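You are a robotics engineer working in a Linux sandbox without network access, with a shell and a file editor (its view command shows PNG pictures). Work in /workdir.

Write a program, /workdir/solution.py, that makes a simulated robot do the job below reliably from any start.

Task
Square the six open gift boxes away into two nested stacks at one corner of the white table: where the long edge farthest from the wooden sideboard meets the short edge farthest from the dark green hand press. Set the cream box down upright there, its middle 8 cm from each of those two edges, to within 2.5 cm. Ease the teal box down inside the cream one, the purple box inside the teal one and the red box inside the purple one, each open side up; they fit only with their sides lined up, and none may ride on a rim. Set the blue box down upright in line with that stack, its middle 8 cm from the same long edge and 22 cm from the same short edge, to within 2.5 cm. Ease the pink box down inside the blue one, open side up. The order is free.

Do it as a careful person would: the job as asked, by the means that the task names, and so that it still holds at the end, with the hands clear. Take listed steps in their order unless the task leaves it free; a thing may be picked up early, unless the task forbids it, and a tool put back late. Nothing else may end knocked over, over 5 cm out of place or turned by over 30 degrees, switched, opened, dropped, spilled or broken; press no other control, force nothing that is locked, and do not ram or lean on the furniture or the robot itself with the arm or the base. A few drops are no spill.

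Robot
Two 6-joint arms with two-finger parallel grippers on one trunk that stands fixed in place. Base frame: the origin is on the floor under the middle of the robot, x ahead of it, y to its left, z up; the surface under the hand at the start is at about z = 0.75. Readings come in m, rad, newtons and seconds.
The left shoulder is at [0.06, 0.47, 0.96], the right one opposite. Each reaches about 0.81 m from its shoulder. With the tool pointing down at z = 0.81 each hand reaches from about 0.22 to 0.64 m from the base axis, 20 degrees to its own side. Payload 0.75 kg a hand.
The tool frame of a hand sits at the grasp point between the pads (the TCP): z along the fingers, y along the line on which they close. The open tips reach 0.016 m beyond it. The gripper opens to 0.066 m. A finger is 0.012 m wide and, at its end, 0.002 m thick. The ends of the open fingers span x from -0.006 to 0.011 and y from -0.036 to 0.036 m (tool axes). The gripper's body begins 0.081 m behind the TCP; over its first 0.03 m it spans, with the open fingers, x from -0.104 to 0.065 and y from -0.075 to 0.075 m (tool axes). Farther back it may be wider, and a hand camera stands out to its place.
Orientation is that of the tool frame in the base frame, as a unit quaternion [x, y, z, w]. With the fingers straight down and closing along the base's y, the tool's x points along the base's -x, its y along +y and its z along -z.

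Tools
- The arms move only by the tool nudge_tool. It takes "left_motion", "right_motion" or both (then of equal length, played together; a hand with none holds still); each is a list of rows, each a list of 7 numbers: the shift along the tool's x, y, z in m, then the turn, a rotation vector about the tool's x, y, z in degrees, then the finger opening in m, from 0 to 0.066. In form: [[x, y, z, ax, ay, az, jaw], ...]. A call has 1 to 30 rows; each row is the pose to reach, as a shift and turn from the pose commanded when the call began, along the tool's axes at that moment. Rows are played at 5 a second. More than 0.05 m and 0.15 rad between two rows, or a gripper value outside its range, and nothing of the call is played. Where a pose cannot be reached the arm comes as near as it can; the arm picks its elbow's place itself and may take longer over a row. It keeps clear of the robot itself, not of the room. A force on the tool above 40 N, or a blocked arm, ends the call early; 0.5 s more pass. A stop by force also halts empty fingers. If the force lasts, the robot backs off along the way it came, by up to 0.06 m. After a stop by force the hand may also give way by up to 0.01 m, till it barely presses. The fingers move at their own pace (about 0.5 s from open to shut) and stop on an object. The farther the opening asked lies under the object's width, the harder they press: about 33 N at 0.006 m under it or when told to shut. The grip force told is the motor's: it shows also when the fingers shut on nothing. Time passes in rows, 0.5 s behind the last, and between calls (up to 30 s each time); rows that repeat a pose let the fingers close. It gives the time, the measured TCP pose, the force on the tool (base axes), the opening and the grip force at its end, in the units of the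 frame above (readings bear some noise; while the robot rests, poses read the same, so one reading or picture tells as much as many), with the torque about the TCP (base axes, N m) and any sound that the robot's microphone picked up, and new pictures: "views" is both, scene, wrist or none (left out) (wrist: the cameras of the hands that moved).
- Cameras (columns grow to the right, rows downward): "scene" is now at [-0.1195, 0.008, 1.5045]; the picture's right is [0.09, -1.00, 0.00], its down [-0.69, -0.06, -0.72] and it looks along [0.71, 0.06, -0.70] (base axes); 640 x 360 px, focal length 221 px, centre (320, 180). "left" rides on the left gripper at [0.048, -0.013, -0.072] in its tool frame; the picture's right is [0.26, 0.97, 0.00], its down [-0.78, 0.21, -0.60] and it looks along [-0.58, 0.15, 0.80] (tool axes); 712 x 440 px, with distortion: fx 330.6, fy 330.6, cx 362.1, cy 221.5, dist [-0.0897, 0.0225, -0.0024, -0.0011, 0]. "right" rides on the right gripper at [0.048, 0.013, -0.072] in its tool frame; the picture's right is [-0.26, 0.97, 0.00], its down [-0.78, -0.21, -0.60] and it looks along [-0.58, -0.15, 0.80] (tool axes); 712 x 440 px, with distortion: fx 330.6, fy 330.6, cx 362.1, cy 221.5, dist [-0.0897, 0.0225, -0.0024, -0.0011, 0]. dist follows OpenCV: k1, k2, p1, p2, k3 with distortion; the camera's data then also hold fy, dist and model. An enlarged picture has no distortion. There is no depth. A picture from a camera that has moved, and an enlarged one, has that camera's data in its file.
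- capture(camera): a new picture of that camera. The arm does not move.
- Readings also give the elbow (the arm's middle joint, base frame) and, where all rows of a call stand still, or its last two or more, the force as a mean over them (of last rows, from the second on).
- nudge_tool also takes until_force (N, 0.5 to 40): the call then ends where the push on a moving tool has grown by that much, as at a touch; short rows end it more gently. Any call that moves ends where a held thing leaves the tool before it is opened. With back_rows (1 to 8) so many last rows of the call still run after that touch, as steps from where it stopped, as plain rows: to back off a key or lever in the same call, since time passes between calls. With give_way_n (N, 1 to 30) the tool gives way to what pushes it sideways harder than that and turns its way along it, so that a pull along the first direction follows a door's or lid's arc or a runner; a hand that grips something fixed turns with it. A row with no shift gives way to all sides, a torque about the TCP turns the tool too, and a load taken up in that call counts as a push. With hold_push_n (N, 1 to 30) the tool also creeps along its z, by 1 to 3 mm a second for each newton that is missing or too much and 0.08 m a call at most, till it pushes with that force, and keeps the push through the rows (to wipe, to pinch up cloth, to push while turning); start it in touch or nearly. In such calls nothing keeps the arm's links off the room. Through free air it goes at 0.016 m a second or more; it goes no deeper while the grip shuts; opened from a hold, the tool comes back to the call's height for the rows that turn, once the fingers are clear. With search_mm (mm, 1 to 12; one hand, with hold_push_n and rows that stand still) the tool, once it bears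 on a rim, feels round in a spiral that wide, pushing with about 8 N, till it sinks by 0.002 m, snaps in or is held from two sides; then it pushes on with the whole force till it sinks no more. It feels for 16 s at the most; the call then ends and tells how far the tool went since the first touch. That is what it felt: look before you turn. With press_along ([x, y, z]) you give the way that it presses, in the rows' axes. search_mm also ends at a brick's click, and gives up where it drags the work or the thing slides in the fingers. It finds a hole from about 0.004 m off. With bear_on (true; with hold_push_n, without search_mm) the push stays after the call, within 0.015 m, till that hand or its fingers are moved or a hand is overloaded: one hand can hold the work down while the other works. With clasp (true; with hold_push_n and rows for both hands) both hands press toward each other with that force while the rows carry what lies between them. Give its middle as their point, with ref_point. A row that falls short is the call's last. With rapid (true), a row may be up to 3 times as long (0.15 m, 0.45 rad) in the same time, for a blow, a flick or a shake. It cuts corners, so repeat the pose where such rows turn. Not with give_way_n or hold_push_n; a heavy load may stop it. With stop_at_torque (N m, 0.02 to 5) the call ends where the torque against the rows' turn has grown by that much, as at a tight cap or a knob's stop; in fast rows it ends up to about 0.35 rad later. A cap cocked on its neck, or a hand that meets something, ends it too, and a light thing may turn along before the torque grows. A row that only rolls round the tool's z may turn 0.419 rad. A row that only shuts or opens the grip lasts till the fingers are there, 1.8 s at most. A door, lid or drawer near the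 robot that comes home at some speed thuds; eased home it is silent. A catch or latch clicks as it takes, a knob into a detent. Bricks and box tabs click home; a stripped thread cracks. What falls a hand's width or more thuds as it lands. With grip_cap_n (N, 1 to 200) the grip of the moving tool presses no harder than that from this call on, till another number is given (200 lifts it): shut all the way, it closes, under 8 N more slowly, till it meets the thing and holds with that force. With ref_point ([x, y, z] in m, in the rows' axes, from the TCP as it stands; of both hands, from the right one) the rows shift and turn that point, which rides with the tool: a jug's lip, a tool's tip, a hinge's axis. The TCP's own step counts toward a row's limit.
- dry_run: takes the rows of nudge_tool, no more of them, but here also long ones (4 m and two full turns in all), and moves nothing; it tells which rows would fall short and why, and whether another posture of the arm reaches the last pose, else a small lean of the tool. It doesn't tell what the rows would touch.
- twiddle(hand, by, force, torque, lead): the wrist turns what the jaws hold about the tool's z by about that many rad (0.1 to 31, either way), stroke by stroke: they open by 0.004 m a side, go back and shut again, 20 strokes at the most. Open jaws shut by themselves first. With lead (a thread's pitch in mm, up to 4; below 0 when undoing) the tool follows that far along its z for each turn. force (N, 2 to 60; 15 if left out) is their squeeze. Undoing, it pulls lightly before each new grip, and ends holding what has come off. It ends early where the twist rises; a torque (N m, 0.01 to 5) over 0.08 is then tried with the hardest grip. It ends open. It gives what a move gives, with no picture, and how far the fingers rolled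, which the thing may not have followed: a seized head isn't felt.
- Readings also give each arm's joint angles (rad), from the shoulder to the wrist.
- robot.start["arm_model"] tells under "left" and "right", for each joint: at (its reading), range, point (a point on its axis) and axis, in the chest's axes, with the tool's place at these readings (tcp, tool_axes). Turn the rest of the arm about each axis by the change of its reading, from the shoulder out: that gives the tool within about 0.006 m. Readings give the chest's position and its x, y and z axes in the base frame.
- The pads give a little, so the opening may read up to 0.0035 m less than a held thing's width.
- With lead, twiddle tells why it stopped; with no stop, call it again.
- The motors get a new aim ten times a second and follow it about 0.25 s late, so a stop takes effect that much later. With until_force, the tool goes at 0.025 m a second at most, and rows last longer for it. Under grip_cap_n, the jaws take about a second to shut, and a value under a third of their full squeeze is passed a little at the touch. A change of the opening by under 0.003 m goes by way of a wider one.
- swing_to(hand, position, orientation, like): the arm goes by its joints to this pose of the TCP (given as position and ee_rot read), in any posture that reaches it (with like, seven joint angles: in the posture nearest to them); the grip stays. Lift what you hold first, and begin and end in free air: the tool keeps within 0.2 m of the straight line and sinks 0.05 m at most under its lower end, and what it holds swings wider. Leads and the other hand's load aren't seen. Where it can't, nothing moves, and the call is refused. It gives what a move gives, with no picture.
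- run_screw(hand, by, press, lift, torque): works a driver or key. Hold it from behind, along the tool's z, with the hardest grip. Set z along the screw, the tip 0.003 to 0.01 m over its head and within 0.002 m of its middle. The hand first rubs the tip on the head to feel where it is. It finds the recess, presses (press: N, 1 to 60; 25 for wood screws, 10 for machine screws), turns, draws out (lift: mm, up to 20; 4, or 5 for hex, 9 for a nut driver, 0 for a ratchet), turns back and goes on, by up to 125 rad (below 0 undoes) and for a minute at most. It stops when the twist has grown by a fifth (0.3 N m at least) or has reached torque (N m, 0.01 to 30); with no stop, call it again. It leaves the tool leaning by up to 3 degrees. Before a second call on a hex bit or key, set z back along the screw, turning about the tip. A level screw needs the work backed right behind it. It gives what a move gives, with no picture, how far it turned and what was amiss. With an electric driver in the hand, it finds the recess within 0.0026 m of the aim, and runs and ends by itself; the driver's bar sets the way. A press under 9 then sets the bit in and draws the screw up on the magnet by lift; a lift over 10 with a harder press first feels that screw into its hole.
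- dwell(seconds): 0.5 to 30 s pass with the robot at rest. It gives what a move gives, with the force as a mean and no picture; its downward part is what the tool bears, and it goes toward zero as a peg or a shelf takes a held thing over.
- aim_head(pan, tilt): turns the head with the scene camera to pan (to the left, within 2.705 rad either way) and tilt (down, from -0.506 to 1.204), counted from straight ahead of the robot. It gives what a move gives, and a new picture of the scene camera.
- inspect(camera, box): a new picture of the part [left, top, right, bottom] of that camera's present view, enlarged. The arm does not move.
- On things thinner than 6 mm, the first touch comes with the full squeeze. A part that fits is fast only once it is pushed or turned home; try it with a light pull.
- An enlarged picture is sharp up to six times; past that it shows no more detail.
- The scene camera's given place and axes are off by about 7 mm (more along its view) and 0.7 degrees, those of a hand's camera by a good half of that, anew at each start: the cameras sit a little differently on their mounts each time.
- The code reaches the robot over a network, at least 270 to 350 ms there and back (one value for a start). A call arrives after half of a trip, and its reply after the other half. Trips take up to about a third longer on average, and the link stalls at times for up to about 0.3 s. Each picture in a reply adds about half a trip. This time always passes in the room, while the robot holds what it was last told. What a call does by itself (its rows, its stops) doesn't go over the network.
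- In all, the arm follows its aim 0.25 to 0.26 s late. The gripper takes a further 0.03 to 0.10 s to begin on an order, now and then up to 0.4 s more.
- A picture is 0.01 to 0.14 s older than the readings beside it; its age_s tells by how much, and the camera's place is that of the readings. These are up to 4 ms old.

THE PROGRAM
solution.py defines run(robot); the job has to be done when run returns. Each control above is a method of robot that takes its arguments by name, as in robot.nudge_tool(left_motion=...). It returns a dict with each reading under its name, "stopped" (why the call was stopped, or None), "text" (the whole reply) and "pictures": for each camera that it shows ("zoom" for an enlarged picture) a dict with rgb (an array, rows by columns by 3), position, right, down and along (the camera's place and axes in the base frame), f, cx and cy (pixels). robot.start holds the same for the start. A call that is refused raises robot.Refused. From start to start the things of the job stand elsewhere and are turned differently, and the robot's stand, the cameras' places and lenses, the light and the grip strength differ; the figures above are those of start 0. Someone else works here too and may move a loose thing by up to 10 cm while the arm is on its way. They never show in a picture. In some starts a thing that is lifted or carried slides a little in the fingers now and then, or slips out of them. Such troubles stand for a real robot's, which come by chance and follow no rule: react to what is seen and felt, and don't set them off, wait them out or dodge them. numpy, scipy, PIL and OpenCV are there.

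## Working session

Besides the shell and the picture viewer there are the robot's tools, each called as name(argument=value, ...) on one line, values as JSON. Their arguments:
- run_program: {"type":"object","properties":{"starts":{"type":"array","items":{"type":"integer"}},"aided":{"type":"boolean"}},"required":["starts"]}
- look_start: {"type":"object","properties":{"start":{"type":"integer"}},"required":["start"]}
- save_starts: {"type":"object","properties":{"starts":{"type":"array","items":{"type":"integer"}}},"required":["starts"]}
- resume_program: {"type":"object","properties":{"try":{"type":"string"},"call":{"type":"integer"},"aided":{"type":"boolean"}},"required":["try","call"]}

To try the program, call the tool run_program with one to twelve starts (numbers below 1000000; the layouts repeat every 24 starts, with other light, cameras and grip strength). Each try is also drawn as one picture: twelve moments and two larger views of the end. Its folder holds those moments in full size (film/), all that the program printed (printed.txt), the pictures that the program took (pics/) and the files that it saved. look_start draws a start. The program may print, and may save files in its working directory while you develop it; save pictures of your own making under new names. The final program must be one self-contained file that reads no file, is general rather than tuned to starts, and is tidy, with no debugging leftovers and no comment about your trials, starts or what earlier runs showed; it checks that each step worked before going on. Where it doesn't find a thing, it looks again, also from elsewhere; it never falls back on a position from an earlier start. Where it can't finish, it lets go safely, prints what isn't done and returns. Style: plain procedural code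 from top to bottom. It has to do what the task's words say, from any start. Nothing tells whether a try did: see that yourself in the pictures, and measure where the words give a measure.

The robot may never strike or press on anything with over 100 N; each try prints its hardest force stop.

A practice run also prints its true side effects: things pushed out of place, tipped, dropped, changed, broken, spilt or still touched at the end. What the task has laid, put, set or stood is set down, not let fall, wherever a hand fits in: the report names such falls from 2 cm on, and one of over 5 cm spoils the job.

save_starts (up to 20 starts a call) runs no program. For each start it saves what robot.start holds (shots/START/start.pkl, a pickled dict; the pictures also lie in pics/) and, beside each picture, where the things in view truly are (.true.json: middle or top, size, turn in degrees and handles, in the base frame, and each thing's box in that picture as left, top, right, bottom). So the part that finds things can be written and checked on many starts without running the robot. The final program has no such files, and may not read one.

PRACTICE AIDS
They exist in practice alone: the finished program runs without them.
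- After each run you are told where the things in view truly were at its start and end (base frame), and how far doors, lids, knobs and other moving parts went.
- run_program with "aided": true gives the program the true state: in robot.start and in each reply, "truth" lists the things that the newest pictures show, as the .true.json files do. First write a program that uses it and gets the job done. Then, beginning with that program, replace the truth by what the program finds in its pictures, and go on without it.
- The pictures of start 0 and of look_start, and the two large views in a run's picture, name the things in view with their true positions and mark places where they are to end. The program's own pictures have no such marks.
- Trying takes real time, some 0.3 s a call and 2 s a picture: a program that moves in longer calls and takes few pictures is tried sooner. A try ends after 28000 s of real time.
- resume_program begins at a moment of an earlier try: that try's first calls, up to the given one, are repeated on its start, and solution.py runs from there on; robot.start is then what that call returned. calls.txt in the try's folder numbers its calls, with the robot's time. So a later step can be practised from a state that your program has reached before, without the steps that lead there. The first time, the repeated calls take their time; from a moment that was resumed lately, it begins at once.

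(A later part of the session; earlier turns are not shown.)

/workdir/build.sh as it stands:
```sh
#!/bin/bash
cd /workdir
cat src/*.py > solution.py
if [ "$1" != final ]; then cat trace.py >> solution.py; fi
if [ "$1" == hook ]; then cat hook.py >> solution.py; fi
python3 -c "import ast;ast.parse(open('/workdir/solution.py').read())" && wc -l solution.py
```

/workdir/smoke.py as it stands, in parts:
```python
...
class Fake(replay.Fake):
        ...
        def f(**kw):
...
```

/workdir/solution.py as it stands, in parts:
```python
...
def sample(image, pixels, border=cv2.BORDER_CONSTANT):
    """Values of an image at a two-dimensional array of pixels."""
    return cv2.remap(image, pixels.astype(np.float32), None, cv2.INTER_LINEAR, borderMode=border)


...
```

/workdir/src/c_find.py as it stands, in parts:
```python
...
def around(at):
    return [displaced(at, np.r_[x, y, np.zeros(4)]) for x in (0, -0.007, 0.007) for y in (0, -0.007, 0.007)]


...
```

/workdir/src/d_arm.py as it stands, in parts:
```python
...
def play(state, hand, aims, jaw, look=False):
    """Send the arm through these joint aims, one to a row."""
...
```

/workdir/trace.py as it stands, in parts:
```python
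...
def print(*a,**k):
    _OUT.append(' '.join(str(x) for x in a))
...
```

```bash
cd /workdir; sed -n 480,900p solution.py
```

```text
    cover = -2 * np.maximum(TABLE_Z - points[..., 2].min(1), 0) + 0.05 * np.minimum(rotations[:, 2, 2], 0)
    for view, gain in zip(views, gains):
        facing = np.maximum((normals * unit(view["camera"][:3, 3] - points)).sum(2), 0)
        seen = sample(gain, project(view, points))
        cover += (facing * np.where(opening, -np.maximum(seen, 0), seen)) @ areas
    return cover


def tumbled_candidates(views, name, others):
    """Poses in any attitude, on the table or on other boxes, that cover the box's colour best."""
    gains, random = [colour_gain(view, name, others) for view in views], np.random.default_rng(0)
    middles = random.uniform([*GRID[0, 0], TABLE_Z + 0.02], [*GRID[-1, -1], TABLE_Z + 0.12], (30000, 3))
    nearness = sum(sample(cv2.GaussianBlur(np.maximum(gain, 0), (0, 0), 15), project(view, middles[None]))[0] ** 0.5
                   for view, gain in zip(views, gains))
    middles = np.repeat(middles[np.argsort(-nearness)[:150]], 20, 0)
    attitudes = Rotation.from_quat(random.normal(size=(len(middles), 4)))
    cover = colour_cover(views, gains, name, middles, attitudes)
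    for count, stride in [(600, 0.015)] * 12 + [(200, 0.007)] * 25 + [(60, 0.003)] * 40:
        best = np.argsort(-cover)[:count]
        middles, attitudes, cover = middles[best], attitudes[best], cover[best]
        steps = random.normal(size=(count, 6)) * stride * random.uniform(0.2, 1, (count, 1))
        tried = middles + steps[:, :3], Rotation.from_rotvec(steps[:, 3:] / 0.04) * attitudes
        tried_cover = colour_cover(views, gains, name, *tried)
        better = (tried_cover > cover)[:, None]
        middles, cover = np.where(better, tried[0], middles), np.maximum(cover, tried_cover)
        attitudes = Rotation.from_quat(np.where(better, tried[1].as_quat(), attitudes.as_quat()))
    return [pose(middles[k], attitudes[k].as_matrix()) @ pose(-BOXES[name][1] / 2 * UP)
            for k in np.argsort(-cover)[:45:3]]


def find_anyhow(views, name, others):
    """The pose of a box that the views of several cameras agree on, however it lies, or None."""
    found = [at for at in (find_upright(view, name, others) for view in views) if at is not None]
    standing = best_fit(views, name, others, [guess for at in found for guess in around(at)], ON_TABLE, COARSE)
    if standing[0] > 0.75:
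        return standing[1]
    lying = best_fit(views, name, others, found + tumbled_candidates(views, name, others), IN_HAND, (10, 10) + COARSE)
    share, at = standing if standing[0] > lying[0] - 0.1 else lying
    return at if share > 0.5 else None


def line_profile(image, axis, offsets, spans, angle):
    """A grid image along parallel lines that cross this axis at these offsets; one row for each line."""
    line = offsets[:, None] + np.tan(angle) * spans
    rows, columns = (line, spans + 0 * line) if axis == 0 else (spans + 0 * line, line)
    return sample(image, (np.dstack([columns, rows]) - GRID[0, 0, ::-1]) / CELL)


def find_corner(view):
    """Pose of the table's near left corner, x along the short edge and y along the long one, or None.

    The robot stands at the long edge away from the sideboard, with the hand press far to its right.
    """
    top = from_above(view, cv2.GaussianBlur(view["image"], (0, 0), 0.8), TABLE_Z)
    free = from_above(view, view["free"], TABLE_Z)
    white = np.log(np.clip(top.min(2) - 1.5 * np.maximum(top[..., 0] - top[..., 2], 0), 0.05, 1.2))
    rise_x, rise_y = (np.clip(slope, -0.15, 0.15) * free for slope in np.gradient(white))
    xs, ys, along_front = GRID[:, 0, 0], GRID[0, :, 1], np.arange(-0.3, 0.2, CELL)
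    angles = np.radians(np.arange(-10, 10.1, 0.2))
    scores = np.array([line_profile(rise_x, 0, xs, along_front, angle).mean(1) for angle in angles])
    a, i = np.unravel_index(scores.argmax(), scores.shape)
    # The table top shows a front face; its upper edge is the last step before the even surface.
    behind = xs[i] + np.arange(-0.006, 0.032, CELL / 2)
    steps = np.abs(np.median(line_profile(np.gradient(top.mean(2), axis=0), 0, behind, along_front, angles[a]), 1))
    peaks = np.flatnonzero((steps[1:-1] > 0.025) & (steps[1:-1] >= np.maximum(steps[:-2], steps[2:])))
    if scores.max() < 0.05 or not len(peaks):
        return None
    front = behind[peaks[-1] + 1]
    along_left = front + np.arange(0.01, 0.42, CELL)
    falls = np.average(-line_profile(rise_y, 1, ys, along_left, -angles[a]), axis=1,
                       weights=np.where(along_left < front + 0.15, 3, 1))
    if falls.max() < 0.04:
        return None
    slope = np.tan(angles[a])
    return upright(*np.linalg.solve([[1, -slope], [slope, 1]], [front, ys[falls.argmax()]]), -angles[a])


def find_fingertip(view, side):
    """Pixel of the leading corner of a wide open finger, in a view whose camera is given in the tool frame."""
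    tip = TIP_CORNER + (0, side * WIDE_OPEN / 2, 0)
    guess = project(view, tip)
    way = unit(project(view, tip + 1e-3 * np.array([1, -0.7 * side, 0.5])) - guess)
    window = guess + np.dstack(np.meshgrid(*[np.arange(-60, 60, 1 / 3)] * 2))
    colours = sample(cv2.GaussianBlur(view["image"], (0, 0), 0.5), window)
    level = colours.max(2) + 2.5 * np.maximum(np.ptp(cv2.blur(colours, (7, 7)), axis=2) - 0.05, 0)
    dark = cv2.morphologyEx((level < 0.42).astype(np.uint8), cv2.MORPH_OPEN, np.ones((4, 4), np.uint8))
    count, labels, stats, _ = cv2.connectedComponentsWithStats(dark)
    if count < 2:
        return None
    finger = window[labels == 1 + stats[1:, cv2.CC_STAT_AREA].argmax()]
    corner = finger[np.argsort(finger @ way)[-4:]].mean(0)
    ring = corner + 7 * np.array([turn(2, angle)[:2, :2] @ way for angle in np.radians(np.arange(0, 360, 10))])
    around = sample(level, (ring[None] - window[0, 0]) * 3)[0]
    clear = around[np.r_[-8:9]].min() > 0.48 and 6 <= (around < 0.42).sum() <= 13
    return corner if clear and np.abs(corner - guess).max() < 52 else None


# ---------------------------------------------------------------- the arms

# Where the idle hands look from: ahead, to their own side, height, and heading in degrees.
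LOOKOUTS = [(0.31, 0.39, 1.03, 86), (0.42, 0.37, 1.07, 100), (0.33, 0.36, 1.10, 72)]


def shoulder_of(hand):
    return np.array([0.06, -0.47 * SENSE[hand], 0.96])


def tool_pose(hand, q):
    """Forward kinematics of the six joints."""
    sense = SENSE[hand]
    waist = turn(2, sense * q[0])
    forearm = waist @ turn(1, q[1] + q[2])
    tool = forearm @ turn(2, sense * q[3]) @ turn(1, q[4]) @ turn(2, sense * q[5])
    links = UPPER_ARM * waist @ turn(1, q[1] + CRANK) + FOREARM * forearm + HAND * tool
    return pose(shoulder_of(hand) + links[:, 2], tool)


def joints_for(hand, tools):
    """Inverse kinematics of one pose or many; a pose out of reach gives the arm stretched toward it."""
    sense = SENSE[hand]
    wrist = tools[..., :3, 3] - HAND * tools[..., :3, 2] - shoulder_of(hand)
    cosine = ((wrist ** 2).sum(-1) - UPPER_ARM ** 2 - FOREARM ** 2) / (2 * UPPER_ARM * FOREARM)
    bend = np.arccos(np.clip(cosine, -1, np.cos(0.12)))
    lean = (np.arctan2(np.hypot(wrist[..., 0], wrist[..., 1]), wrist[..., 2])
            - np.arctan2(FOREARM * np.sin(bend), UPPER_ARM + FOREARM * np.cos(bend)))
    heading = np.arctan2(wrist[..., 1], wrist[..., 0])
    rest = np.swapaxes(turn(2, heading) @ turn(1, lean + bend), -1, -2) @ tools[..., :3, :3]
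    return np.stack([sense * heading, lean - CRANK, bend + CRANK,
                     sense * np.arctan2(rest[..., 1, 2], rest[..., 0, 2]), np.arccos(np.clip(rest[..., 2, 2], -1, 1)),
                     sense * np.arctan2(rest[..., 2, 1], -rest[..., 2, 0])], -1)


def stretch_of(q):
    """Distance from the shoulder to the wrist."""
    return np.sqrt(UPPER_ARM ** 2 + FOREARM ** 2 + 2 * UPPER_ARM * FOREARM * np.cos(q[..., 2] - CRANK))


def friction_lag(q, way):
    """How far each joint rests beyond its aim after turning this way (+1 or -1), through weight and friction."""
    lever = UPPER_ARM * np.sin(q[1] + CRANK) + FOREARM * np.sin(q[1] + q[2])
    sag = np.array([0, -3 + 58 * lever, 6, 0, 0.5, 0])
    friction = np.array([2.4, 4 + 33 * lever, 8, 2.7, 4, 2.7])
    return (sag - way * friction) / 1000


def joints_now(state, hand):
    return np.delete(state["readings"][hand + "_joint angles"], 2)


def true_tool(state, hand):
    """Where the tool is held to be: its reading, corrected by what the cameras last showed."""
    return displaced(tool_pose(hand, joints_now(state, hand)), state[hand]["error"])


def note_tool(state, hand, seen):
    state[hand]["error"] = difference(tool_pose(hand, joints_now(state, hand)), seen)


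def keep(state, reply):
    state["readings"].update({key: value for key, value in reply.items() if key != "pictures"})
    return reply


def play(state, hand, aims, jaw, look=False):
    """Send the arm through these joint aims, one to a row."""
    arm = state[hand]
    arm["jaw"] = arm["jaw"] if jaw is None else jaw
    tools = [arm["aim"]]
    for q in aims:
        last, step = tools[-1], difference(tools[-1], tool_pose(hand, q))
        count = int(max(np.linalg.norm(step[:3]) / 0.048, np.linalg.norm(step[3:]) / 0.14)) + 1
        tools += [displaced(last, step * (k + 1) / count) for k in range(count)]
    for first in range(1, len(tools), 30):
        rows = []
        for tool in tools[first:first + 30]:
            step = difference(np.eye(4), np.linalg.inv(arm["aim"]) @ tool)
            rows.append([*step[:3].tolist(), *np.degrees(step[3:]).tolist(), float(arm["jaw"])])
        views = "wrist" if look and first + 30 >= len(tools) else "none"
        reply = keep(state, state["robot"].nudge_tool(**{hand + "_motion": rows}, views=views))
        arm.update({"aim": tools[first + len(rows) - 1], "parked at": None})
        if reply["stopped"]:
            arm["aim"] = tool_pose(hand, joints_now(state, hand))
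            state[OTHER[hand]]["parked at"] = None
            raise Setback(f"the {hand} arm was stopped: {reply['stopped']}")
    return reply["pictures"][hand] if look else None


def follow(state, hand, path, jaw=None, look=False, touching=False):
    """Take the joints along a path, aiming each one ahead by its friction, and learn from where they end."""
    arm, start = state[hand], joints_now(state, hand)
    way = np.where(np.diff(np.vstack([start, path]), axis=0) >= 0, 1, -1)
    busy = np.abs(path - start).max(0) > 0.0008
    resting = start - joints_for(hand, arm["aim"])
    lags = np.array([np.where(busy, friction_lag(q, w) + arm["learned"][(w > 0) * 1, range(6)], resting)
                     for q, w in zip(path, way)])
    picture = play(state, hand, [start - lags[0], *(path - lags), path[-1] - lags[-1]], jaw, look)
    if not touching:
        miss = np.clip(joints_now(state, hand) - path[-1], -0.006, 0.006)
        arm["learned"][(way[-1] > 0) * 1, range(6)] += 0.6 * miss * busy
        arm["learned"] = np.clip(arm["learned"], -0.015, 0.015)
    return picture


def eased(count):
    t = np.arange(1, count + 1) / count
    return t * t * (3 - 2 * t)


def move(state, hand, goals, speed=0.1, **options):
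    """Move the tool in straight lines through these true poses."""
    tools = [tool_pose(hand, joints_now(state, hand))]
    for goal in goals:
        last, step = tools[-1], difference(tools[-1], displaced(goal, -state[hand]["error"]))
        length = max(np.linalg.norm(step[:3]), 0.25 * np.linalg.norm(step[3:]))
        tools += [displaced(last, t * step) for t in eased(int(5 * length / speed) + 2)]
    path = joints_for(hand, np.array(tools))
    if np.abs(np.diff(path, axis=0)).max() > 1.0 or np.abs(path[:, 5]).max() > 3.04:
        raise Setback(f"the {hand} wrist cannot turn that far")
    return follow(state, hand, path[1:], **options)


def travel(state, hand, goal, **options):
    """Take the empty hand to a true pose by its joints, well above the table."""
    start, end = joints_now(state, hand), joints_for(hand, displaced(goal, -state[hand]["error"]))
    count = int((np.abs(end - start) / [0.07, 0.07, 0.1, 0.1, 0.1, 0.1]).max()) + 3
    return follow(state, hand, start + eased(count)[:, None] * (end - start), **options)


def set_jaw(state, hand, jaw, look=False):
    return play(state, hand, [joints_for(hand, state[hand]["aim"])] * 3, jaw, look)


def lookout(hand, number):
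    """One of the poses in which a hand rests: out of the head's view of the boxes, its own camera on them."""
    x, aside, z, heading = LOOKOUTS[number % len(LOOKOUTS)]
    attitude = turn(2, SENSE[hand] * np.radians(heading)) @ turn(1, np.radians(163))
    return pose((x, 0.09 - SENSE[hand] * aside, z), attitude)


def park(state, hand):
    """Lift the empty hand clear and take it to its lookout."""
    arm, goal = state[hand], lookout(hand, state["lookout"])
    if arm["parked at"] == state["lookout"]:
        return
    now = true_tool(state, hand)
    if now[2, 3] < 0.93:
        move(state, hand, [raised(now, 0.94 - now[2, 3])], touching=True)
    travel(state, hand, displaced(goal, arm["error"]), jaw=WIDE_OPEN, touching=True)
    # A swing ends at an absolute aim, from which the relative rows are reckoned again.
    keep(state, state["robot"].swing_to(hand=hand, position=goal[:3, 3].tolist(),
                                        orientation=Rotation.from_matrix(goal[:3, :3]).as_quat().tolist(),
                                        like=np.insert(joints_for(hand, goal), 2, 0).tolist()))
    arm.update({"aim": goal, "parked at": state["lookout"], "aimed": False})

# ---------------------------------------------------------------- choosing grips

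PINCH_DEPTH, SPREAD_DEPTH = 0.014, 0.021
FINGER_POINTS = np.array([[0.0025 + sx * (0.006 + 0.25 * up), sy * (0.012 + 0.5 * up), 0.016 - up]
                          for up in (0, 0.01, 0.02, 0.035, 0.05) for sx in (-1, 1) for sy in (-1, 1)])
BODY_POINTS = np.array([[x, y, -0.081] for x in (-0.104, -0.06, 0, 0.065) for y in (-0.075, -0.035, 0, 0.035, 0.075)]
                       + [[0.06, y, -0.066] for y in (-0.02, 0.02)])


def contents(state, name):
    """The boxes that lie inside this one, from the outermost in."""
    inner = [n for n, host in state["inside"].items() if host == name]
    return inner + contents(state, inner[0]) if inner else []


def gap_between(a, a_at, b, b_at):
    """The gap between the footprints of two boxes; below zero they overlap."""
    gaps = []
    for one, one_at, two, two_at in ((a, a_at, b, b_at), (b, b_at, a, a_at)):
        back = np.linalg.inv(levelled(one_at, 0))
        own, corners = (corners_of(n, back @ at) @ SIDES.T for n, at in ((one, one_at), (two, two_at)))
        gaps.append((corners.min(0) - own.max(0)).max())
    return max(gaps)


def standing_out(name, host):
    """How far the rim of a box stands above that of the box it is nested in."""
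    return FLOOR + BOXES[name][1] - BOXES[host][1]


def held_from_inside(name, host):
    """A box that sinks below its host's rim leaves no room for a finger outside it."""
    return host is not None and standing_out(name, host) < 0


def wall_of(state, name):
    """The thickness of a box's wall together with those of the boxes in it."""
    return BOXES[name][0] - BOXES[([name] + contents(state, name))[-1]][0] + WALL


def grips_on(state, hand, name, host):
    """All ways to hold a box on its way into this host: tool poses in the box's frame, and a cost for each."""
    half, height, _ = BOXES[name]
    spread = held_from_inside(name, host)
    depth = min(PINCH_DEPTH, standing_out(name, host) + 0.003) if host else PINCH_DEPTH
    tools, costs = [], []
    for k, out in enumerate(SIDES):
        for flip in (1,) if spread else (1, -1):
            closing = flip * SENSE[hand] * out
            square = np.column_stack([np.cross(closing, -UP), closing, -UP])
            for lean in np.radians(np.arange(-28, 29, 4) if spread else np.arange(-48, 49, 8)):
                rotation, slant = square @ turn(1, lean), abs(np.tan(lean))
                sunk = SPREAD_DEPTH - 0.009 * slant if spread else depth / np.cos(lean) - 0.004 * slant
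                for along in (0,) if spread else (0, 0.3, -0.3, 0.55, -0.55):
                    # The fingers cross the rim at this point.
                    entry = (not spread) * (half - wall_of(state, name) / 2) * out + along * half * SIDES[(k + 1) % 4]
                    tools.append(pose(entry + height * UP + rotation @ ((0, 0, sunk) - TIP_MIDDLE), rotation))
                    costs.append((lean / (0.28 if spread else 0.35)) ** 2 + 11 * along ** 2 + 0.8 * (flip < 0))
    return np.array(tools), np.array(costs)


def excess(amount, scale):
    return (np.maximum(amount, 0) / scale) ** 2


def stance_costs(hand, tools, obstacles):
    """A cost for standing with the tool in each of these poses, infinite where it cannot; and the joints."""
    q = joints_for(hand, tools)
    lifted = tools.copy()
    lifted[:, 2, 3] += 0.07
    stretch = np.maximum(stretch_of(q), stretch_of(joints_for(hand, lifted)))
    roll = np.abs(q[:, 5])
    # Near full stretch the joints' friction alone reads as a force that stops the arm.
    cost = excess(stretch - 0.53, 0.025) + excess(stretch - 0.56, 0.005) + excess(roll - 2.4, 0.3)
    cost[(stretch > 0.597) | (stretch < 0.22) | (q[:, 1] > 1.18) | (q[:, 4] < 0.35) | (roll > 2.85)] = np.inf
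    points = np.vstack([FINGER_POINTS, BODY_POINTS]) @ np.swapaxes(tools[:, :3, :3], 1, 2) + tools[:, None, :3, 3]
    lowest = points[:, len(FINGER_POINTS):, 2].min(1) - TABLE_Z
    cost += np.where(lowest < 0.035, np.inf, excess(0.085 - lowest, 0.02))
    for name, at in obstacles.items():
        local = apply(np.linalg.inv(at), points)
        room = np.maximum(np.abs(local[..., :2]).max(-1) - BOXES[name][0], local[..., 2] - BOXES[name][1]).min(1)
        cost += np.where(room < -0.004, np.inf, excess(0.012 - room, 0.005))
    return cost, q


def plan_carry(state, name, start, goal, host=None):
    """The best way to take a box from one pose to another: (cost, hand, grip, goal turned by quarters)."""
    load = [name] + contents(state, name)
    others = {n: at for n, at in state["boxes"].items() if n not in load}
    stack = [n for n in others if n == host or host in contents(state, n)]
    best = (np.inf, None, None, None)
    for hand in SENSE:
        grips, costs = grips_on(state, hand, name, host)
        at_start, q_start = stance_costs(hand, start @ grips, others)
        costs = costs * (2 if host else 1) + at_start
        for failed in state[hand]["failed"][name]:
            costs += 1.5 * ((start[:3, :3] @ grips[:, :3, :3] * failed[:3, :3]).sum((1, 2)) > 2.7)
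        grips, q_start, costs = (part[costs < best[0]] for part in (grips, q_start, costs))
        for quarter in range(4 if len(grips) else 0):
            end = goal @ pose(rotation=turn(2, quarter * np.pi / 2))
            at_end, q_end = stance_costs(hand, end @ grips, {n: others[n] for n in others if n not in stack})
            twist = abs(yaw_of(end @ np.linalg.inv(start)))
            total = costs + at_end + 0.4 * twist ** 2
            total[(np.abs(q_end - q_start)[:, 5] > 2.9) | (twist > 2.5)] = np.inf
            if total.min() < best[0]:
                best = (total.min(), hand, grips[total.argmin()], end)
    return best


def place_of(state, name):
    """Where the task wants one of the two outer boxes."""
    from_long, from_short = PLACES[name]
    return state["corner"] @ pose((from_long, -from_short, 0))


def in_place(state, name):
    """Whether a box is seen to be where the task wants it, and so are the boxes round it."""
    if name not in state["boxes"] or state["corner"] is None:
        return False
    if name in HOSTS:
        return name in state["inside"] and in_place(state, HOSTS[name])
    miss = np.linalg.norm(difference(place_of(state, name), state["boxes"][name])[:3])
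    return not askew(state, name) and miss < (0.018 if contents(state, name) else 0.01)


def askew(state, name):
    """Whether a box stands neither on the table nor in its host."""
    at = state["boxes"][name]
    return name not in state["inside"] and (tilt_of(at) > 0.01 or abs(at[2, 3] - TABLE_Z) > 0.001)


def goal_of(state, name):
    """Where a box is to go; for one whose host is not yet in place, where that will be."""
    if name not in HOSTS:
        return place_of(state, name)
    host = HOSTS[name]
    return raised(state["boxes"][host] if in_place(state, host) else goal_of(state, host), FLOOR)


def free_spots(state, name):
    """Poses on the bare front part of the table where this box can stand for a while."""
    load = [name] + contents(state, name)
    taken = [(n, at) for n, at in state["boxes"].items() if n not in load]
    taken += [(n, place_of(state, n)) for n in PLACES if n != name]
    spots = [state["corner"] @ pose((x, -y, 0))
             for x in np.arange(0.07, 0.26, 0.03) for y in np.arange(0.07, 0.62, 0.03)]
    return [spot for spot in spots if all(gap_between(name, spot, n, at) > 0.025 for n, at in taken)]


def plan_by_way_of_spot(state, name):
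    """The best first leg to a free spot from which the box can go on to its goal, with the cost of both legs."""
    start, goal, host = state["boxes"][name], goal_of(state, name), HOSTS.get(name)
    best = (np.inf, None, None, None)
    onward = [(min(plan_carry(state, name, spot, goal, host)[0], 50), spot) for spot in free_spots(state, name)]
    for later, spot in sorted(onward, key=lambda leg: leg[0]):
        if later < best[0]:
            cost, *first = plan_carry(state, name, start, spot)
            best = min(best, (cost + later, *first), key=lambda plan: plan[0])
    return best


# ---------------------------------------------------------------- looking

WORKPLACE = np.array([0.44, 0.03, 0.77])


def look_at(state, camera, centre, half_width):
```

```bash
cd /workdir; sed -n 900,1360p solution.py
```

```text
def look_at(state, camera, centre, half_width):
    """An enlarged view about a point, from the head's camera or from that of a parked hand."""
    eye = state["eyes"][camera]
    size = np.array(eye["image"].shape[1::-1])
    depth = (centre - eye["camera"][:3, 3]) @ eye["camera"][:3, 2]
    reach = size / 2 * np.clip(2 * eye["f"] * half_width / depth / size[0], 1 / 6, 1)
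    middle = np.clip(project(eye, centre), reach, size - reach)
    box = np.round(np.r_[middle - reach, middle + reach]).astype(int).tolist()
    picture = state["robot"].inspect(camera=camera, box=box)["pictures"]["zoom"]
    eye["reported"] = camera_of(picture)
    return {**make_view(picture, displaced(eye["reported"], eye["offset"])), "source": camera}


def note_eye(state, camera, view):
    """Keep a camera's fitted pose as a correction to the one that the robot reports."""
    eye = state["eyes"][camera]
    eye.update(camera=view["camera"], offset=difference(eye["reported"], view["camera"]))


def calibrate_mount(state, hand, picture):
    """Learn where a hand's camera truly sits from the pixels at which it sees the wide open fingertips."""
    arm = state[hand]
    view = make_view(picture, arm["given mount"])
    for side in (-1, 1):
        pixel = find_fingertip(view, side)
        if pixel is not None:
            arm["tips"].setdefault(side, []).append(pixel)
    if arm["tips"]:
        tips = np.array([TIP_CORNER + (0, side * WIDE_OPEN / 2, 0) for side in arm["tips"]])
        pixels = np.array([np.median(found, axis=0) for found in arm["tips"].values()])
        shift = least_squares(lambda s: np.r_[(project(view, tips - s) - pixels).ravel(), s / 0.008],
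                              np.zeros(3), x_scale=0.001).x
        arm["mount"] = pose(shift) @ arm["given mount"]


def put(state, name, at):
    """Note a new pose for a box, and for all that it holds."""
    change = at @ np.linalg.inv(state["boxes"][name])
    for n in [name] + contents(state, name):
        state["boxes"][n] = change @ state["boxes"][n]


def forget(state, name):
    for n in [name] + contents(state, name):
        state["boxes"].pop(n, None)
        state["inside"].pop(n, None)


def settle(state, name, reach):
    """Take a nearly level box to stand in its host, if it is within this reach of that, or on the table."""
    boxes, host = state["boxes"], HOSTS.get(name)
    at = boxes[name]
    seat = raised(boxes[host], FLOOR) if host in boxes and not askew(state, host) else None
    if tilt_of(at) < 0.07:
        if seat is not None and np.linalg.norm(difference(seat, at)[:3]) < reach:
            boxes[name], state["inside"][name] = levelled(at, seat[2, 3]), host
        elif abs(at[2, 3] - TABLE_Z) < 0.008:
            boxes[name] = levelled(at, TABLE_Z)


def suppose_nested(state):
    """Take each box that is not to be seen on the table to be in its host, until pictures tell otherwise."""
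    boxes = state["boxes"]
    for name, host in HOSTS.items():
        if name in boxes or (host in boxes and not askew(state, host)):
            boxes.setdefault(name, boxes.get(host))
            settle(state, name, 0.016)


def verify(state, views):
    """Fit the boxes closely to the views, and forget those that the views do not bear out."""
    boxes = state["boxes"]
    refine(views, boxes, {name: ON_TABLE / 8 for name in boxes}, [STILL] * len(views), FINE)
    for name in (n for n in BOXES if n in boxes):
        share = support(views, [name], boxes)
        if share < 0.7:
            other_share, at = best_fit(views, name, boxes, around(boxes[name]), ON_TABLE / 4, COARSE[2:])
            if other_share > share + 0.05:
                share, boxes[name] = other_share, at
        off_centre = np.linalg.norm(boxes[name][:2, 3] - boxes[state["inside"].get(name, name)][:2, 3])
        if share < 0.5 or off_centre > 0.0055:
            forget(state, name)


def side_view(state, hand):
    """A view of all the boxes from a parked hand, its camera's pose fitted to those that are known."""
    if not state[hand]["aimed"]:
        state["eyes"][hand]["camera"] = true_tool(state, hand) @ state[hand]["mount"]
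    view = look_at(state, hand, WORKPLACE + (-0.02, 0.05, 0), 0.3)
    if not state[hand]["aimed"]:
        place_camera(view, state["boxes"], {}, afresh=True)
    return view


def find_from_head(state, scene):
    """Check the known boxes against the head's view, and seek the others on the table or else in their hosts."""
    boxes = state["boxes"]
    refine([scene], boxes, {name: ON_TABLE / 4 for name in boxes}, [STILL], COARSE[2:])
    outer = [name for name in boxes if name not in state["inside"]]
    for name in [n for n in outer if askew(state, n) or agreement(scene, n, boxes)[0] < 0.4]:
        forget(state, name)
    for name in sorted(set(BOXES) - set(boxes), key=BOXES.get):
        at = find_upright(scene, name, boxes)
        if at is not None:
            boxes[name] = at
    suppose_nested(state)


def survey(state, half_width):
    """Park both hands and find where the boxes stand, from the head and from both hands."""
    boxes, inside = state["boxes"], state["inside"]
    for hand in SENSE:
        park(state, hand)
    scene = look_at(state, "scene", WORKPLACE, half_width)
    find_from_head(state, scene)
    # The first look at the boxes also shows how the head's camera truly stands to the table.
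    scene_play = np.array([0, 0, 0.008, 0.004, 0.004, 0]) * (state["corner"] is None)
    refine([scene], boxes, {name: ON_TABLE / 4 for name in boxes}, [scene_play], COARSE[2:])
    wide = [scene] + [side_view(state, hand) for hand in SENSE]
    refine(wide, boxes, {name: ON_TABLE / 4 for name in boxes}, [scene_play, HAND_PLAY, HAND_PLAY], COARSE[2:] + FINE)
    for camera, view in zip(("scene", *SENSE), wide):
        note_eye(state, camera, view)
    for hand in SENSE:
        note_tool(state, hand, state["eyes"][hand]["camera"] @ np.linalg.inv(state[hand]["mount"]))
        state[hand]["aimed"] = True
    views = wide + [look_at(state, "scene", boxes[name][:3, 3] + 0.04 * UP, 0.15) for name in boxes
                    if not contents(state, name) and (name in inside or support(wide, [name], boxes) < 0.7)]
    verify(state, views)
    if len(boxes) < len(BOXES):
        suppose_nested(state)
        verify(state, views)
    for name in [n for n in BOXES if n not in boxes]:
        at = find_anyhow(wide, name, boxes)
        if at is not None:
            boxes[name] = at
            settle(state, name, 0.006)
    for view in wide:
        if state["corner"] is None:
            state["corner"] = find_corner(view)
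    return views


def look_over(state):
    """Survey the table; while a box or the corner is missing, do so again from elsewhere and more widely."""
    for attempt in range(len(LOOKOUTS)):
        state["lookout"] += attempt > 0
        survey(state, 0.45 + 0.1 * attempt)
        if len(state["boxes"]) == len(BOXES) and state["corner"] is not None:
            return


def sight(state, hand, picture, name, afresh):
    """Find the true pose of a hand from its camera's picture of the box below it."""
    boxes, mount = state["boxes"], state[hand]["mount"]
    expected = true_tool(state, hand) @ mount
    view = make_view(picture, expected)
    place_camera(view, boxes, {name: ON_TABLE / 20}, afresh)
    share, count = agreement(view, name, boxes)
    jump = np.linalg.norm(difference(expected, view["camera"])[:3])
    if share < (0.42 if afresh else 0.33) or count < 20 or jump > 0.03:
        raise Setback(f"the {name} box is not where it was")
    note_tool(state, hand, view["camera"] @ np.linalg.inv(mount))
    return view


def holds(state, hand):
    """Whether a box keeps the fingers from the opening that they were given."""
    return state[hand]["grip"] is not None and abs(state["readings"][hand + "_width"] - state[hand]["jaw"]) > 0.0008


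def check_grip(state, hand, picture, name):
    """Make sure that the box is in the hand, and note how it has slid between the pads."""
    arm = state[hand]
    if not holds(state, hand):
        raise Setback(f"the {name} box is not between the fingers")
    view, fits = make_view(picture, arm["mount"]), []
    for slide, swivel in [(slide, swivel) for swivel in (0, 0.15, -0.15) for slide in (0, 0.005, 0.01, 0.015)]:
        slid = pose(TIP_MIDDLE + (0, 0, slide), turn(1, swivel)) @ pose(-TIP_MIDDLE)
        load = {name: slid @ np.linalg.inv(arm["grip"])}
        refine([view], load, {name: BETWEEN_PADS}, [STILL], (10, 10) + COARSE if fits else COARSE)
        fits.append((agreement(view, name, load)[0] + (0 if fits else 0.05), np.linalg.inv(load[name])))
        if fits[0][0] > 0.7:
            break
    share, grip = max(fits, key=lambda fit: fit[0])
    if share > 0.45:
        arm["grip"] = grip
    put(state, name, true_tool(state, hand) @ np.linalg.inv(arm["grip"]))


def centre_on(views, boxes, name, span):
    """Coarsely shift a box, in place, to where two views show its outline."""
    middle = boxes[name][:3, 3] + BOXES[name][1] / 2 * UP
    slopes = [(project(view, middle + 0.001 * np.eye(3)) - project(view, middle)).T / 0.001 for view in views]
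    shifts = [likely_shifts(view, [name], boxes, span)[0][1] for view in views]
    step = np.linalg.lstsq(np.vstack(slopes), np.concatenate(shifts), rcond=None)[0]
    boxes[name] = displaced(boxes[name], np.r_[step, 0, 0, 0])


def watch_load(state, hand, name, host):
    """Find the held box, and the stack it is to enter, from the head and from the idle hand."""
    boxes, grip, fits = state["boxes"], state[hand]["grip"], []
    if not holds(state, hand):
        raise Setback(f"the {name} box is not between the fingers")
    put(state, name, true_tool(state, hand) @ np.linalg.inv(grip))
    given = [look_at(state, camera, boxes[name][:3, 3], 0.15) for camera in ("scene", OTHER[hand])]
    below = [n for n in boxes if n == host or host in contents(state, n)]
    rest = [n for n in boxes if n not in below + [name] + contents(state, name)]
    for coarse in (False, True):
        seen, views = dict(boxes), [dict(view) for view in given]
        if coarse:
            centre_on(views, seen, name, 54)
        # With a host in view only the boxes' relation counts, so both cameras may give way.
        camera_play = [LOOSE, LOOSE] if below else [STILL, SLIGHT * (4 if coarse else 1)]
        refine(views, seen, {name: IN_HAND / (2 if coarse else 4), **{n: ON_TABLE / 8 for n in below}},
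               camera_play, (10, 10) * coarse + COARSE, rest)
        fits.append((support(views, [name], seen) - 0.05 * coarse, seen, views))
        if fits[0][0] > 0.72:
            break
    share, seen, views = max(fits, key=lambda fit: fit[0])
    if share < 0.45:
        raise Setback(f"the {name} box is not seen in the hand")
    if below and support(views, below, seen) < 0.45:
        raise Setback(f"the {host} box is not where it was")
    boxes.update({n: seen[n] for n in below})
    put(state, name, seen[name])
    note_tool(state, hand, seen[name] @ grip)
    note_eye(state, OTHER[hand], views[1])
    return views


# ---------------------------------------------------------------- moving one box

# How far spread fingers take a box below its host's rim, and how far from the long edge boxes are carried across.
SINKING, BARE_FRONT = 0.008, 0.31


def take(state, hand, name, grip, spread):
    """Pinch a wall of the box, or spread the fingers inside it, guided by the hand's camera."""
    boxes = state["boxes"]
    jaw = 0.036 if spread else 0.015 + 2 * wall_of(state, name)
    top = max((np.linalg.inv(boxes[name]) @ boxes[n])[2, 3] + BOXES[n][1] for n in [name] + contents(state, name))
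    sunk = (apply(grip, TIP_MIDDLE)[2] - top) / grip[2, 2]
    picture = travel(state, hand, boxes[name] @ grip @ pose((0, 0, -sunk - 0.08)), jaw=WIDE_OPEN, look=True)
    calibrate_mount(state, hand, picture)
    sight(state, hand, picture, name, True)
    for back, tolerance in ((sunk + 0.035, 0.02), (sunk + 0.011, 0.004), (0, 0.003)):
        stance = grip @ pose((0, 0, -back))
        for _ in range(3):
            picture = move(state, hand, [boxes[name] @ stance], speed=0.06, jaw=jaw, look=True)
            sight(state, hand, picture, name, False)
            miss = difference(stance, np.linalg.inv(boxes[name]) @ true_tool(state, hand))
            if max(np.linalg.norm(miss[:2]), 2 * abs(miss[2]), 0.08 * np.linalg.norm(miss[3:])) < tolerance:
                break
    # The fingers centre the box along their line of closing; across that line it stays as it was seen.
    state[hand]["grip"] = pose(miss[:3] - (miss[:3] @ grip[:3, 1]) * grip[:3, 1]) @ grip
    picture = set_jaw(state, hand, WIDE_OPEN if spread else 0.0, look=True)
    if not spread and state["readings"][hand + "_width"] > wall_of(state, name) + 0.002:
        let_go(state, hand, 0.014)
        raise Setback(f"the fingers caught more than the wall of the {name} box")
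    check_grip(state, hand, picture, name)


def route_between(state, name, start, goal):
    """Level poses from over one place to over another, by the table's bare front part and clear of the boxes."""
    stops = [start, goal]
    for index, end in ((1, start), (-1, goal)):
        too_far_back = (np.linalg.inv(state["corner"]) @ end)[0, 3] - BARE_FRONT
        if too_far_back > 0:
            stops.insert(index, pose(-too_far_back * state["corner"][:3, 0]) @ end)
    steps = [displaced(a, t * difference(a, b)) for a, b in zip(stops, stops[1:]) for t in np.linspace(0, 1, 20)]
    load = [name] + contents(state, name)
    tops = [corners_of(n, at)[:, 2].max() for n, at in state["boxes"].items()
            if n not in load and any(gap_between(name, step, n, at) < 0.02 for step in steps)]
    return [levelled(stop, max(tops + [TABLE_Z + 0.005]) + 0.028) for stop in stops]


def carry(state, hand, name, goal):
    """Lift the box straight up, level it, and take it to above its goal."""
    start = state["boxes"][name]
    over_start, *onward = route_between(state, name, start, goal)
    stages = [(over_start, 0.06)] + [(at, 0.12) for at in onward]
    if askew(state, name):
        lifted = raised(start, max(over_start[2, 3] - corners_of(name, start)[:, 2].min(), 0.01))
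        righted = levelled(lifted, max(lifted[2, 3] * (tilt_of(start) < 0.8), over_start[2, 3]))
        stages[:1] = [(lifted, 0.05), (righted, 0.06)]
    for at, speed in stages:
        check_grip(state, hand, move(state, hand, [at @ state[hand]["grip"]], speed=speed, look=True), name)


def steer(state, hand, name, host, goal):
    """Move the held box toward a pose given in its host's frame; returns where its lower corners miss that pose."""
    boxes = state["boxes"]
    move(state, hand, [boxes.get(host, np.eye(4)) @ goal @ state[hand]["grip"]], speed=0.04)
    watch_load(state, hand, name, host)
    frame = np.linalg.inv(boxes.get(host, np.eye(4)))
    return (corners_of(name, frame @ boxes[name]) - corners_of(name, goal))[:4]


def let_go(state, hand, play):
    """Give the fingers this much play and draw them out of the box."""
    arm, width = state[hand], state["readings"][hand + "_width"]
    arm["grip"] = None
    set_jaw(state, hand, width + play if arm["jaw"] == 0 else width - 0.016)
    move(state, hand, [raised(true_tool(state, hand), 0.04)], speed=0.05)


def set_down(state, hand, name, goal):
    """Lower the held box onto the table and let go."""
    watch_load(state, hand, name, None)
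    for _ in range(3):
        if np.abs(steer(state, hand, name, None, raised(goal, 0.008))).max() < 0.004:
            break
    for depth in (0.001, 0.002, 0.003):
        if steer(state, hand, name, None, raised(goal, -depth))[:, 2].mean() - depth < 0.0015:
            break
    put(state, name, levelled(state["boxes"][name], TABLE_Z))
    let_go(state, hand, 0.014)


def enter(state, hand, name, host, at_rim):
    """Line the held box up just over its host's rim and dip it in; tells whether all four corners went in."""
    for _ in range(5):
        miss = steer(state, hand, name, host, raised(at_rim, 0.004))
        if np.abs(miss[:, :2]).max() < 0.0014 and np.ptp(miss[:, 2]) < 0.002:
            break
    for depth in (0.004, 0.006):
        miss = steer(state, hand, name, host, raised(at_rim, -depth))
        if miss[:, 2].max() < depth - 0.0015:
            return True
        if np.abs(miss[:, :2]).max() > 0.002:
            break
    return False


def ease_in(state, hand, name, host, goal):
    """Lower the held box into its host as far as the fingers can go, and let go."""
    boxes = state["boxes"]
    goal = np.linalg.inv(boxes[host]) @ goal
    rim = BOXES[host][1] - FLOOR
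    watch_load(state, hand, name, host)
    steer(state, hand, name, host, raised(goal, rim + 0.012))
    if not any(enter(state, hand, name, host, raised(goal, rim)) for _ in range(4)):
        raise Setback(f"the {name} box does not go into the {host} one")
    # Spread fingers widen upward, and meet the host's rim when the box has sunk some way below it.
    rest = max(-standing_out(name, host) - SINKING, 0) - 0.001
    steer(state, hand, name, host, raised(goal, (rim + rest) / 2))
    move(state, hand, [boxes[host] @ raised(goal, rest) @ state[hand]["grip"]], speed=0.04, touching=True)
    put(state, name, boxes[host] @ goal)
    state["inside"][name] = host
    let_go(state, hand, 0.005)


def put_back(state, hand, name, refuges):
    """Stand a held box on the first of these free places that the arm gets to, by its readings alone."""
    grip = state[hand]["grip"]
    for refuge in refuges:
        now = true_tool(state, hand) @ np.linalg.inv(grip)
        far = np.linalg.norm(difference(now, refuge)[:2]) > 0.02
        try:
            if far and holds(state, hand):
                move(state, hand, [at @ grip for at in route_between(state, name, now, refuge)], speed=0.08)
            if holds(state, hand):
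                move(state, hand, [refuge @ grip], speed=0.04, touching=True)
            return
        except (Setback, state["robot"].Refused) as setback:
            print("Setback:", setback)


def shift_box(state, name, plan, host=None):
    """Take a box to the goal of its plan: into the host if there is one, else onto the table."""
    _, hand, grip, goal = plan
    if hand is None:
        raise Setback(f"no hand can take the {name} box")
    origin = state["boxes"][name]
    refuges = [goal if askew(state, name) else origin] * 2 + [origin] * 2
    try:
        take(state, hand, name, grip, held_from_inside(name, host))
        carry(state, hand, name, goal)
        if host:
            ease_in(state, hand, name, host, goal)
        else:
            set_down(state, hand, name, goal)
    except (Setback, state["robot"].Refused):
        state[hand]["failed"][name].append(origin @ grip)
        if holds(state, hand):
            put_back(state, hand, name, refuges)
        forget(state, name)
        if holds(state, hand):
            let_go(state, hand, 0.014)
        state[hand]["grip"] = None
        raise

# ---------------------------------------------------------------- the job

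MOST_MOVES, MOST_SETBACKS = 45, 8


def begin(robot):
    """Turn the head to the table and gather what is known of the hands and the cameras."""
    state = {"robot": robot, "readings": {}, "boxes": {}, "inside": {}, "eyes": {}, "corner": None, "lookout": 0}
    keep(state, robot.start)
    for hand in SENSE:
        picture = robot.start["pictures"][hand]
        tool = pose(robot.start[hand + "_position"], Rotation.from_quat(robot.start[hand + "_ee_rot"]).as_matrix())
        mount = np.linalg.inv(tool) @ camera_of(picture)
        state[hand] = {"aim": tool, "jaw": WIDE_OPEN, "grip": None, "parked at": None, "aimed": False,
                       "learned": np.zeros((2, 6)), "error": np.zeros(6), "failed": {name: [] for name in BOXES},
                       "tips": {}, "given mount": mount, "mount": mount}
        calibrate_mount(state, hand, picture)
    pictures = {**robot.start["pictures"], **robot.aim_head(pan=0.05, tilt=0.88)["pictures"]}
    for camera, picture in pictures.items():
        state["eyes"][camera] = {**make_view(picture, camera_of(picture)), "offset": np.zeros(6)}
    return state


def next_box(state, setbacks):
    """The box to see to next: the highest of those that lie askew, else the first whose place is ready."""
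    if state["corner"] is None:
        return None
    boxes = state["boxes"]
    open_ones = [n for n in BOXES if n in boxes and n not in state["inside"] and setbacks[n] < MOST_SETBACKS]
    fallen = sorted((n for n in open_ones if askew(state, n)), key=lambda n: -boxes[n][2, 3])
    ready = [n for n in open_ones if not in_place(state, n) and (n in PLACES or in_place(state, HOSTS[n]))]
    return next(iter(fallen + ready), None)


def advance(state, name):
    """Make one move toward getting this box into its place."""
    boxes, goal, host = state["boxes"], goal_of(state, name), HOSTS.get(name)
    if askew(state, name):
        return shift_box(state, name, plan_by_way_of_spot(state, name))
    for other in boxes if host is None else ():
        if other != name and other not in state["inside"] and gap_between(name, goal, other, boxes[other]) < 0.006:
            return shift_box(state, other, plan_by_way_of_spot(state, other))
    direct = plan_carry(state, name, boxes[name], goal, host)
    if direct[0] > 5:
        relay = plan_by_way_of_spot(state, name)
        if relay[0] + 4 < direct[0]:
            return shift_box(state, name, relay)
    return shift_box(state, name, direct, host)


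def run(robot):
    state, setbacks = begin(robot), dict.fromkeys(BOXES, 0)
    for moves_left in reversed(range(MOST_MOVES)):
        name = None
        try:
            look_over(state)
            name = next_box(state, setbacks)
            if name is None or not moves_left:
                break
            advance(state, name)
            state["lookout"] = 0
        except (Setback, robot.Refused) as setback:
            print("Setback:", setback)
            if name is not None:
                setbacks[name] += 1
                state["lookout"] = setbacks[name] // 3
    for name in BOXES:
        if not in_place(state, name):
            print(f"Not done: the {name} box is", "not in its place." if name in state["boxes"] else "not found.")
```

```bash
cd /workdir; cp -r src src_v3; python3 - <<'E'
import re
def sub(path, a, b):
    s=open(path).read(); assert a in s, (path,a); open(path,'w').write(s.replace(a,b))
sub('src/c_find.py','''    around = sample(level, (ring[None] - window[0, 0]) * 3)[0]
    clear = around[np.r_[-8:9]].min() > 0.48 and 6 <= (around < 0.42).sum() <= 13''','''    on_ring = sample(level, (ring[None] - window[0, 0]) * 3)[0]
    clear = on_ring[np.r_[-8:9]].min() > 0.48 and 6 <= (on_ring < 0.42).sum() <= 13''')
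sub('src/d_arm.py','def play(state, hand, aims','def send(state, hand, aims')
sub('src/d_arm.py','picture = play(state, hand,','picture = send(state, hand,')
sub('src/d_arm.py','return play(state, hand,','return send(state, hand,')
import glob
for p in sorted(glob.glob('src/*.py')):
    s=open(p).read()
    if p!='src/a_head.py':
        s='\n\n'+s.lstrip('\n')
    s=s.rstrip('\n')+'\n'
    open(p,'w').write(s)
E
grep -n "play(" src/*.py trace.py hook.py | head; ./build.sh final; python3 -m pyflakes solution.py 2>&1 | head; awk 'length>120' solution.py | wc -l; grep -n -B3 "^# -----" solution.py | head -60; cat trace.py | head -60
```

```text
1363 solution.py
python3.13: No module named pyflakes
0
36-    """A step did not go as planned; the scene has to be looked at afresh."""
37-
38-
39:# ---------------------------------------------------------------- geometry
--
101-    return upright(*at[:2, 3], yaw_of(at), z)
102-
103-
104:# ---------------------------------------------------------------- pictures
--
168-    return view["maps"][name, blur]
169-
170-
171:# ---------------------------------------------------------------- fitting boxes to pictures
--
363-    boxes.update(seen)
364-
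365-
366:# ---------------------------------------------------------------- finding the boxes and the table's corner
--
575-    return corner if clear and np.abs(corner - guess).max() < 52 else None
576-
577-
578:# ---------------------------------------------------------------- the arms
--
733-    arm.update({"aim": goal, "parked at": state["lookout"], "aimed": False})
734-
735-
736:# ---------------------------------------------------------------- choosing grips
--
894-    return best
895-
896-
897:# ---------------------------------------------------------------- looking
--
1129-    return views
1130-
1131-
1132:# ---------------------------------------------------------------- moving one box
--
1292-        raise
1293-
1294-
1295:# ---------------------------------------------------------------- the job


# ======== development only
import pickle as _pickle, traceback as _tb, time as _time
np.set_printoptions(precision=1, suppress=True, linewidth=200)
import builtins as _b
_OUT=[]
def print(*a,**k):
    _OUT.append(' '.join(str(x) for x in a))
_LOG=[];_TRUTH={};_S={}
_U=np.array([1e3,1e3,1e3,57.3,57.3,57.3])
class _Rec:
    def __init__(s,r):
        s.r=r;s.start=r.start;s.Refused=r.Refused;_LOG.append(('start',{},r.start))
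    def __getattr__(s,k):
        def f(**kw):
            try: o=getattr(s.r,k)(**kw)
            except s.r.Refused as e:
                _LOG.append((k,kw,str(e)));print('REFUSED',k,e);raise
            _LOG.append((k,kw,{**o,'pictures':{c:{**p,'rgb':None} for c,p in o.get('pictures',{}).items()}}))
            if o.get('stopped'): print('   STOP',len(_LOG)-1,o['stopped'])
            return o
        return f
def _truth(state,name):
    for k,kw,o in _LOG[::-1][:2]:
        if isinstance(o,dict) and isinstance(o.get('truth'),list):
            key={'cream':'large','teal':'wide','purple':'tall','blue':'medium'}.get(name,'small')+' gift box'
            c=[t for t in o['truth'] if t['name']==key]
            if c: return min(c,key=lambda t:np.linalg.norm(np.array(t['centre'])-state['boxes'][name][:3,3]))
def _wrap(name,after=None,before=None):
    f=globals()[name]
    def g(*a,**k):
        if before: before(*a,**k)
        o=f(*a,**k)
        if after: after(o,*a,**k)
        return o
    globals()[name]=g
def _n(): return '#%d'%(len(_LOG)-1)
def _ag(views,n,boxes): return '/'.join('%.2f:%d'%agreement(v,n,boxes) for v in views)
def _survey(o,state,hw):
    B=state['boxes']
    print(_n(),'survey t=%.0f'%state['readings']['time'],'corner',None if state['corner'] is None else state['corner'][:2,3]*1e3,state['inside'],'errL',state['left']['error']*_U,'errR',state['right']['error']*_U)
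    for n in B: print('     ',n,B[n][:3,3]*1e3,'%.1f'%np.degrees(square_angle(yaw_of(B[n]))),'tilt %.1f'%np.degrees(tilt_of(B[n])),_ag(o,n,B))
def _sight(o,state,hand,picture,name,afresh):
    t=np.linalg.inv(state['boxes'][name])@true_tool(state,hand)
    print(_n(),'  sight',name,_ag([o],name,state['boxes']),'err',state[hand]['error']*_U,'miss',difference(state['boxes'][name]@_S['grip'],true_tool(state,hand))*_U)
def _grip0(state,hand,picture,name): _S['g0']=state[hand]['grip']
def _grip(o,state,hand,picture,name):
    o=state[hand]['grip'];grip=_S['g0']
    v=make_view(picture,true_tool(state,hand)@state[hand]['mount']);tip=apply(o,TIP_MIDDLE)
    print(_n(),'  grip',name,_ag([v],name,{name:state['boxes'][name]}),'w %.1f'%(state['readings'][hand+'_width']*1e3),'change',difference(grip,o)*_U,'depth %.1f wall %.1f'%((BOXES[name][1]-tip[2])*1e3,(np.abs(tip[:2]).max()-BOXES[name][0])*1e3))
def _watch(o,state,hand,name,host):
    B=state['boxes'];s=''
    if host:
        r=np.linalg.inv(B[host])@B[name];d=B[name][:3,3]-B[host][:3,3]
        s='rel xy %s over rim %s yaw %.1f'%(d[:2]*1e3,(corners_of(name,r)[:4][:,2]-BOXES[host][1])*1e3,np.degrees(square_angle(yaw_of(r))))+' host '+_ag(o,host,B)+str(B[host][:2,3]*1e3)
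        a,b=_truth(state,name),_truth(state,host)
        if a and b: s+=' TRUE %s z %.0f yaw %.0f tilt %s'%((np.array(a['centre'])-b['centre'])[:2]*1e3,(a['foot_top_z'][0]-b['foot_top_z'][1])*1e3,(a['yaw']-b['yaw']+45)%90-45,a['tilt'])
    else:
        s='at %s z %s yaw %.1f'%(B[name][:2,3]*1e3,(corners_of(name,B[name])[:4][:,2]-TABLE_Z)*1e3,np.degrees(square_angle(yaw_of(B[name]))))
```

```bash
cd /workdir; python3 - <<'E'
import ast,collections
src=open('solution.py').read();t=ast.parse(src)
loads=collections.Counter(n.id for n in ast.walk(t) if isinstance(n,ast.Name) and isinstance(n.ctx,ast.Load))
for n in t.body:
    if isinstance(n,ast.FunctionDef):
        if not loads[n.name]: print('unused fn',n.name)
        l={m.id for m in ast.walk(n) if isinstance(m,ast.Name) and isinstance(m.ctx,ast.Load)}
        s={m.id for m in ast.walk(n) if isinstance(m,ast.Name) and isinstance(m.ctx,ast.Store)}|{a.arg for a in n.args.args}
        if s-l-{'_'}: print(n.name,'unused',s-l-{'_'})
        fns={f.name for f in t.body if isinstance(f,ast.FunctionDef)}
        if s&fns: print(n.name,'shadows',s&fns)
    elif isinstance(n,ast.Assign):
        for m in ast.walk(n):
            if isinstance(m,ast.Name) and isinstance(m.ctx,ast.Store) and not loads[m.id]: print('unused',m.id)
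E
grep -n "open(\|truth\|pickle\|import" solution.py; cat smoke.py | head -40; OMP_NUM_THREADS=1 timeout 500 python3 smoke.py 017_start22 120 2>&1 | tail -8; ./build.sh final
```

```text
unused fn square_angle
outline shadows {'run'}
measure_edges shadows {'run'}
9:import cv2
10:import numpy as np
11:from scipy.optimize import least_squares
12:from scipy.spatial.transform import Rotation
"""smoke.py RUN : run solution.py against logged replies, skipping ahead where the order of calls differs."""
import sys,replay,numpy as np
L=replay.load(sys.argv[1])
class Fake(replay.Fake):
    def __getattr__(s,k):
        def f(**kw):
            def ok(c):
                if c[0]!=k: return False
                if k=='inspect': return c[1]['camera']==kw['camera']
                if k=='nudge_tool': return set(c[1])==set(kw) and c[1]['views']==kw['views']
                return True
            for j in list(range(s.i+1,min(s.i+4,len(L))))+list(range(s.i,0,-1))+list(range(s.i,len(L))):
                if ok(L[j]):
                    s.i=max(s.i,j);s.n=s.__dict__.get('n',0)+1
                    if s.n>int(sys.argv[2]): raise replay.End()
                    return L[j][2]
        return f
G={};exec(compile(open('solution.py').read(),'solution.py','exec'),G)
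try: G['run'](Fake(L))
except replay.End: pass
print('\n'.join(o[:150] for o in G.get('_OUT',[]) if 'SHIFT' in o or 'Setback' in o or 'Trace' in o))

1363 solution.py
```

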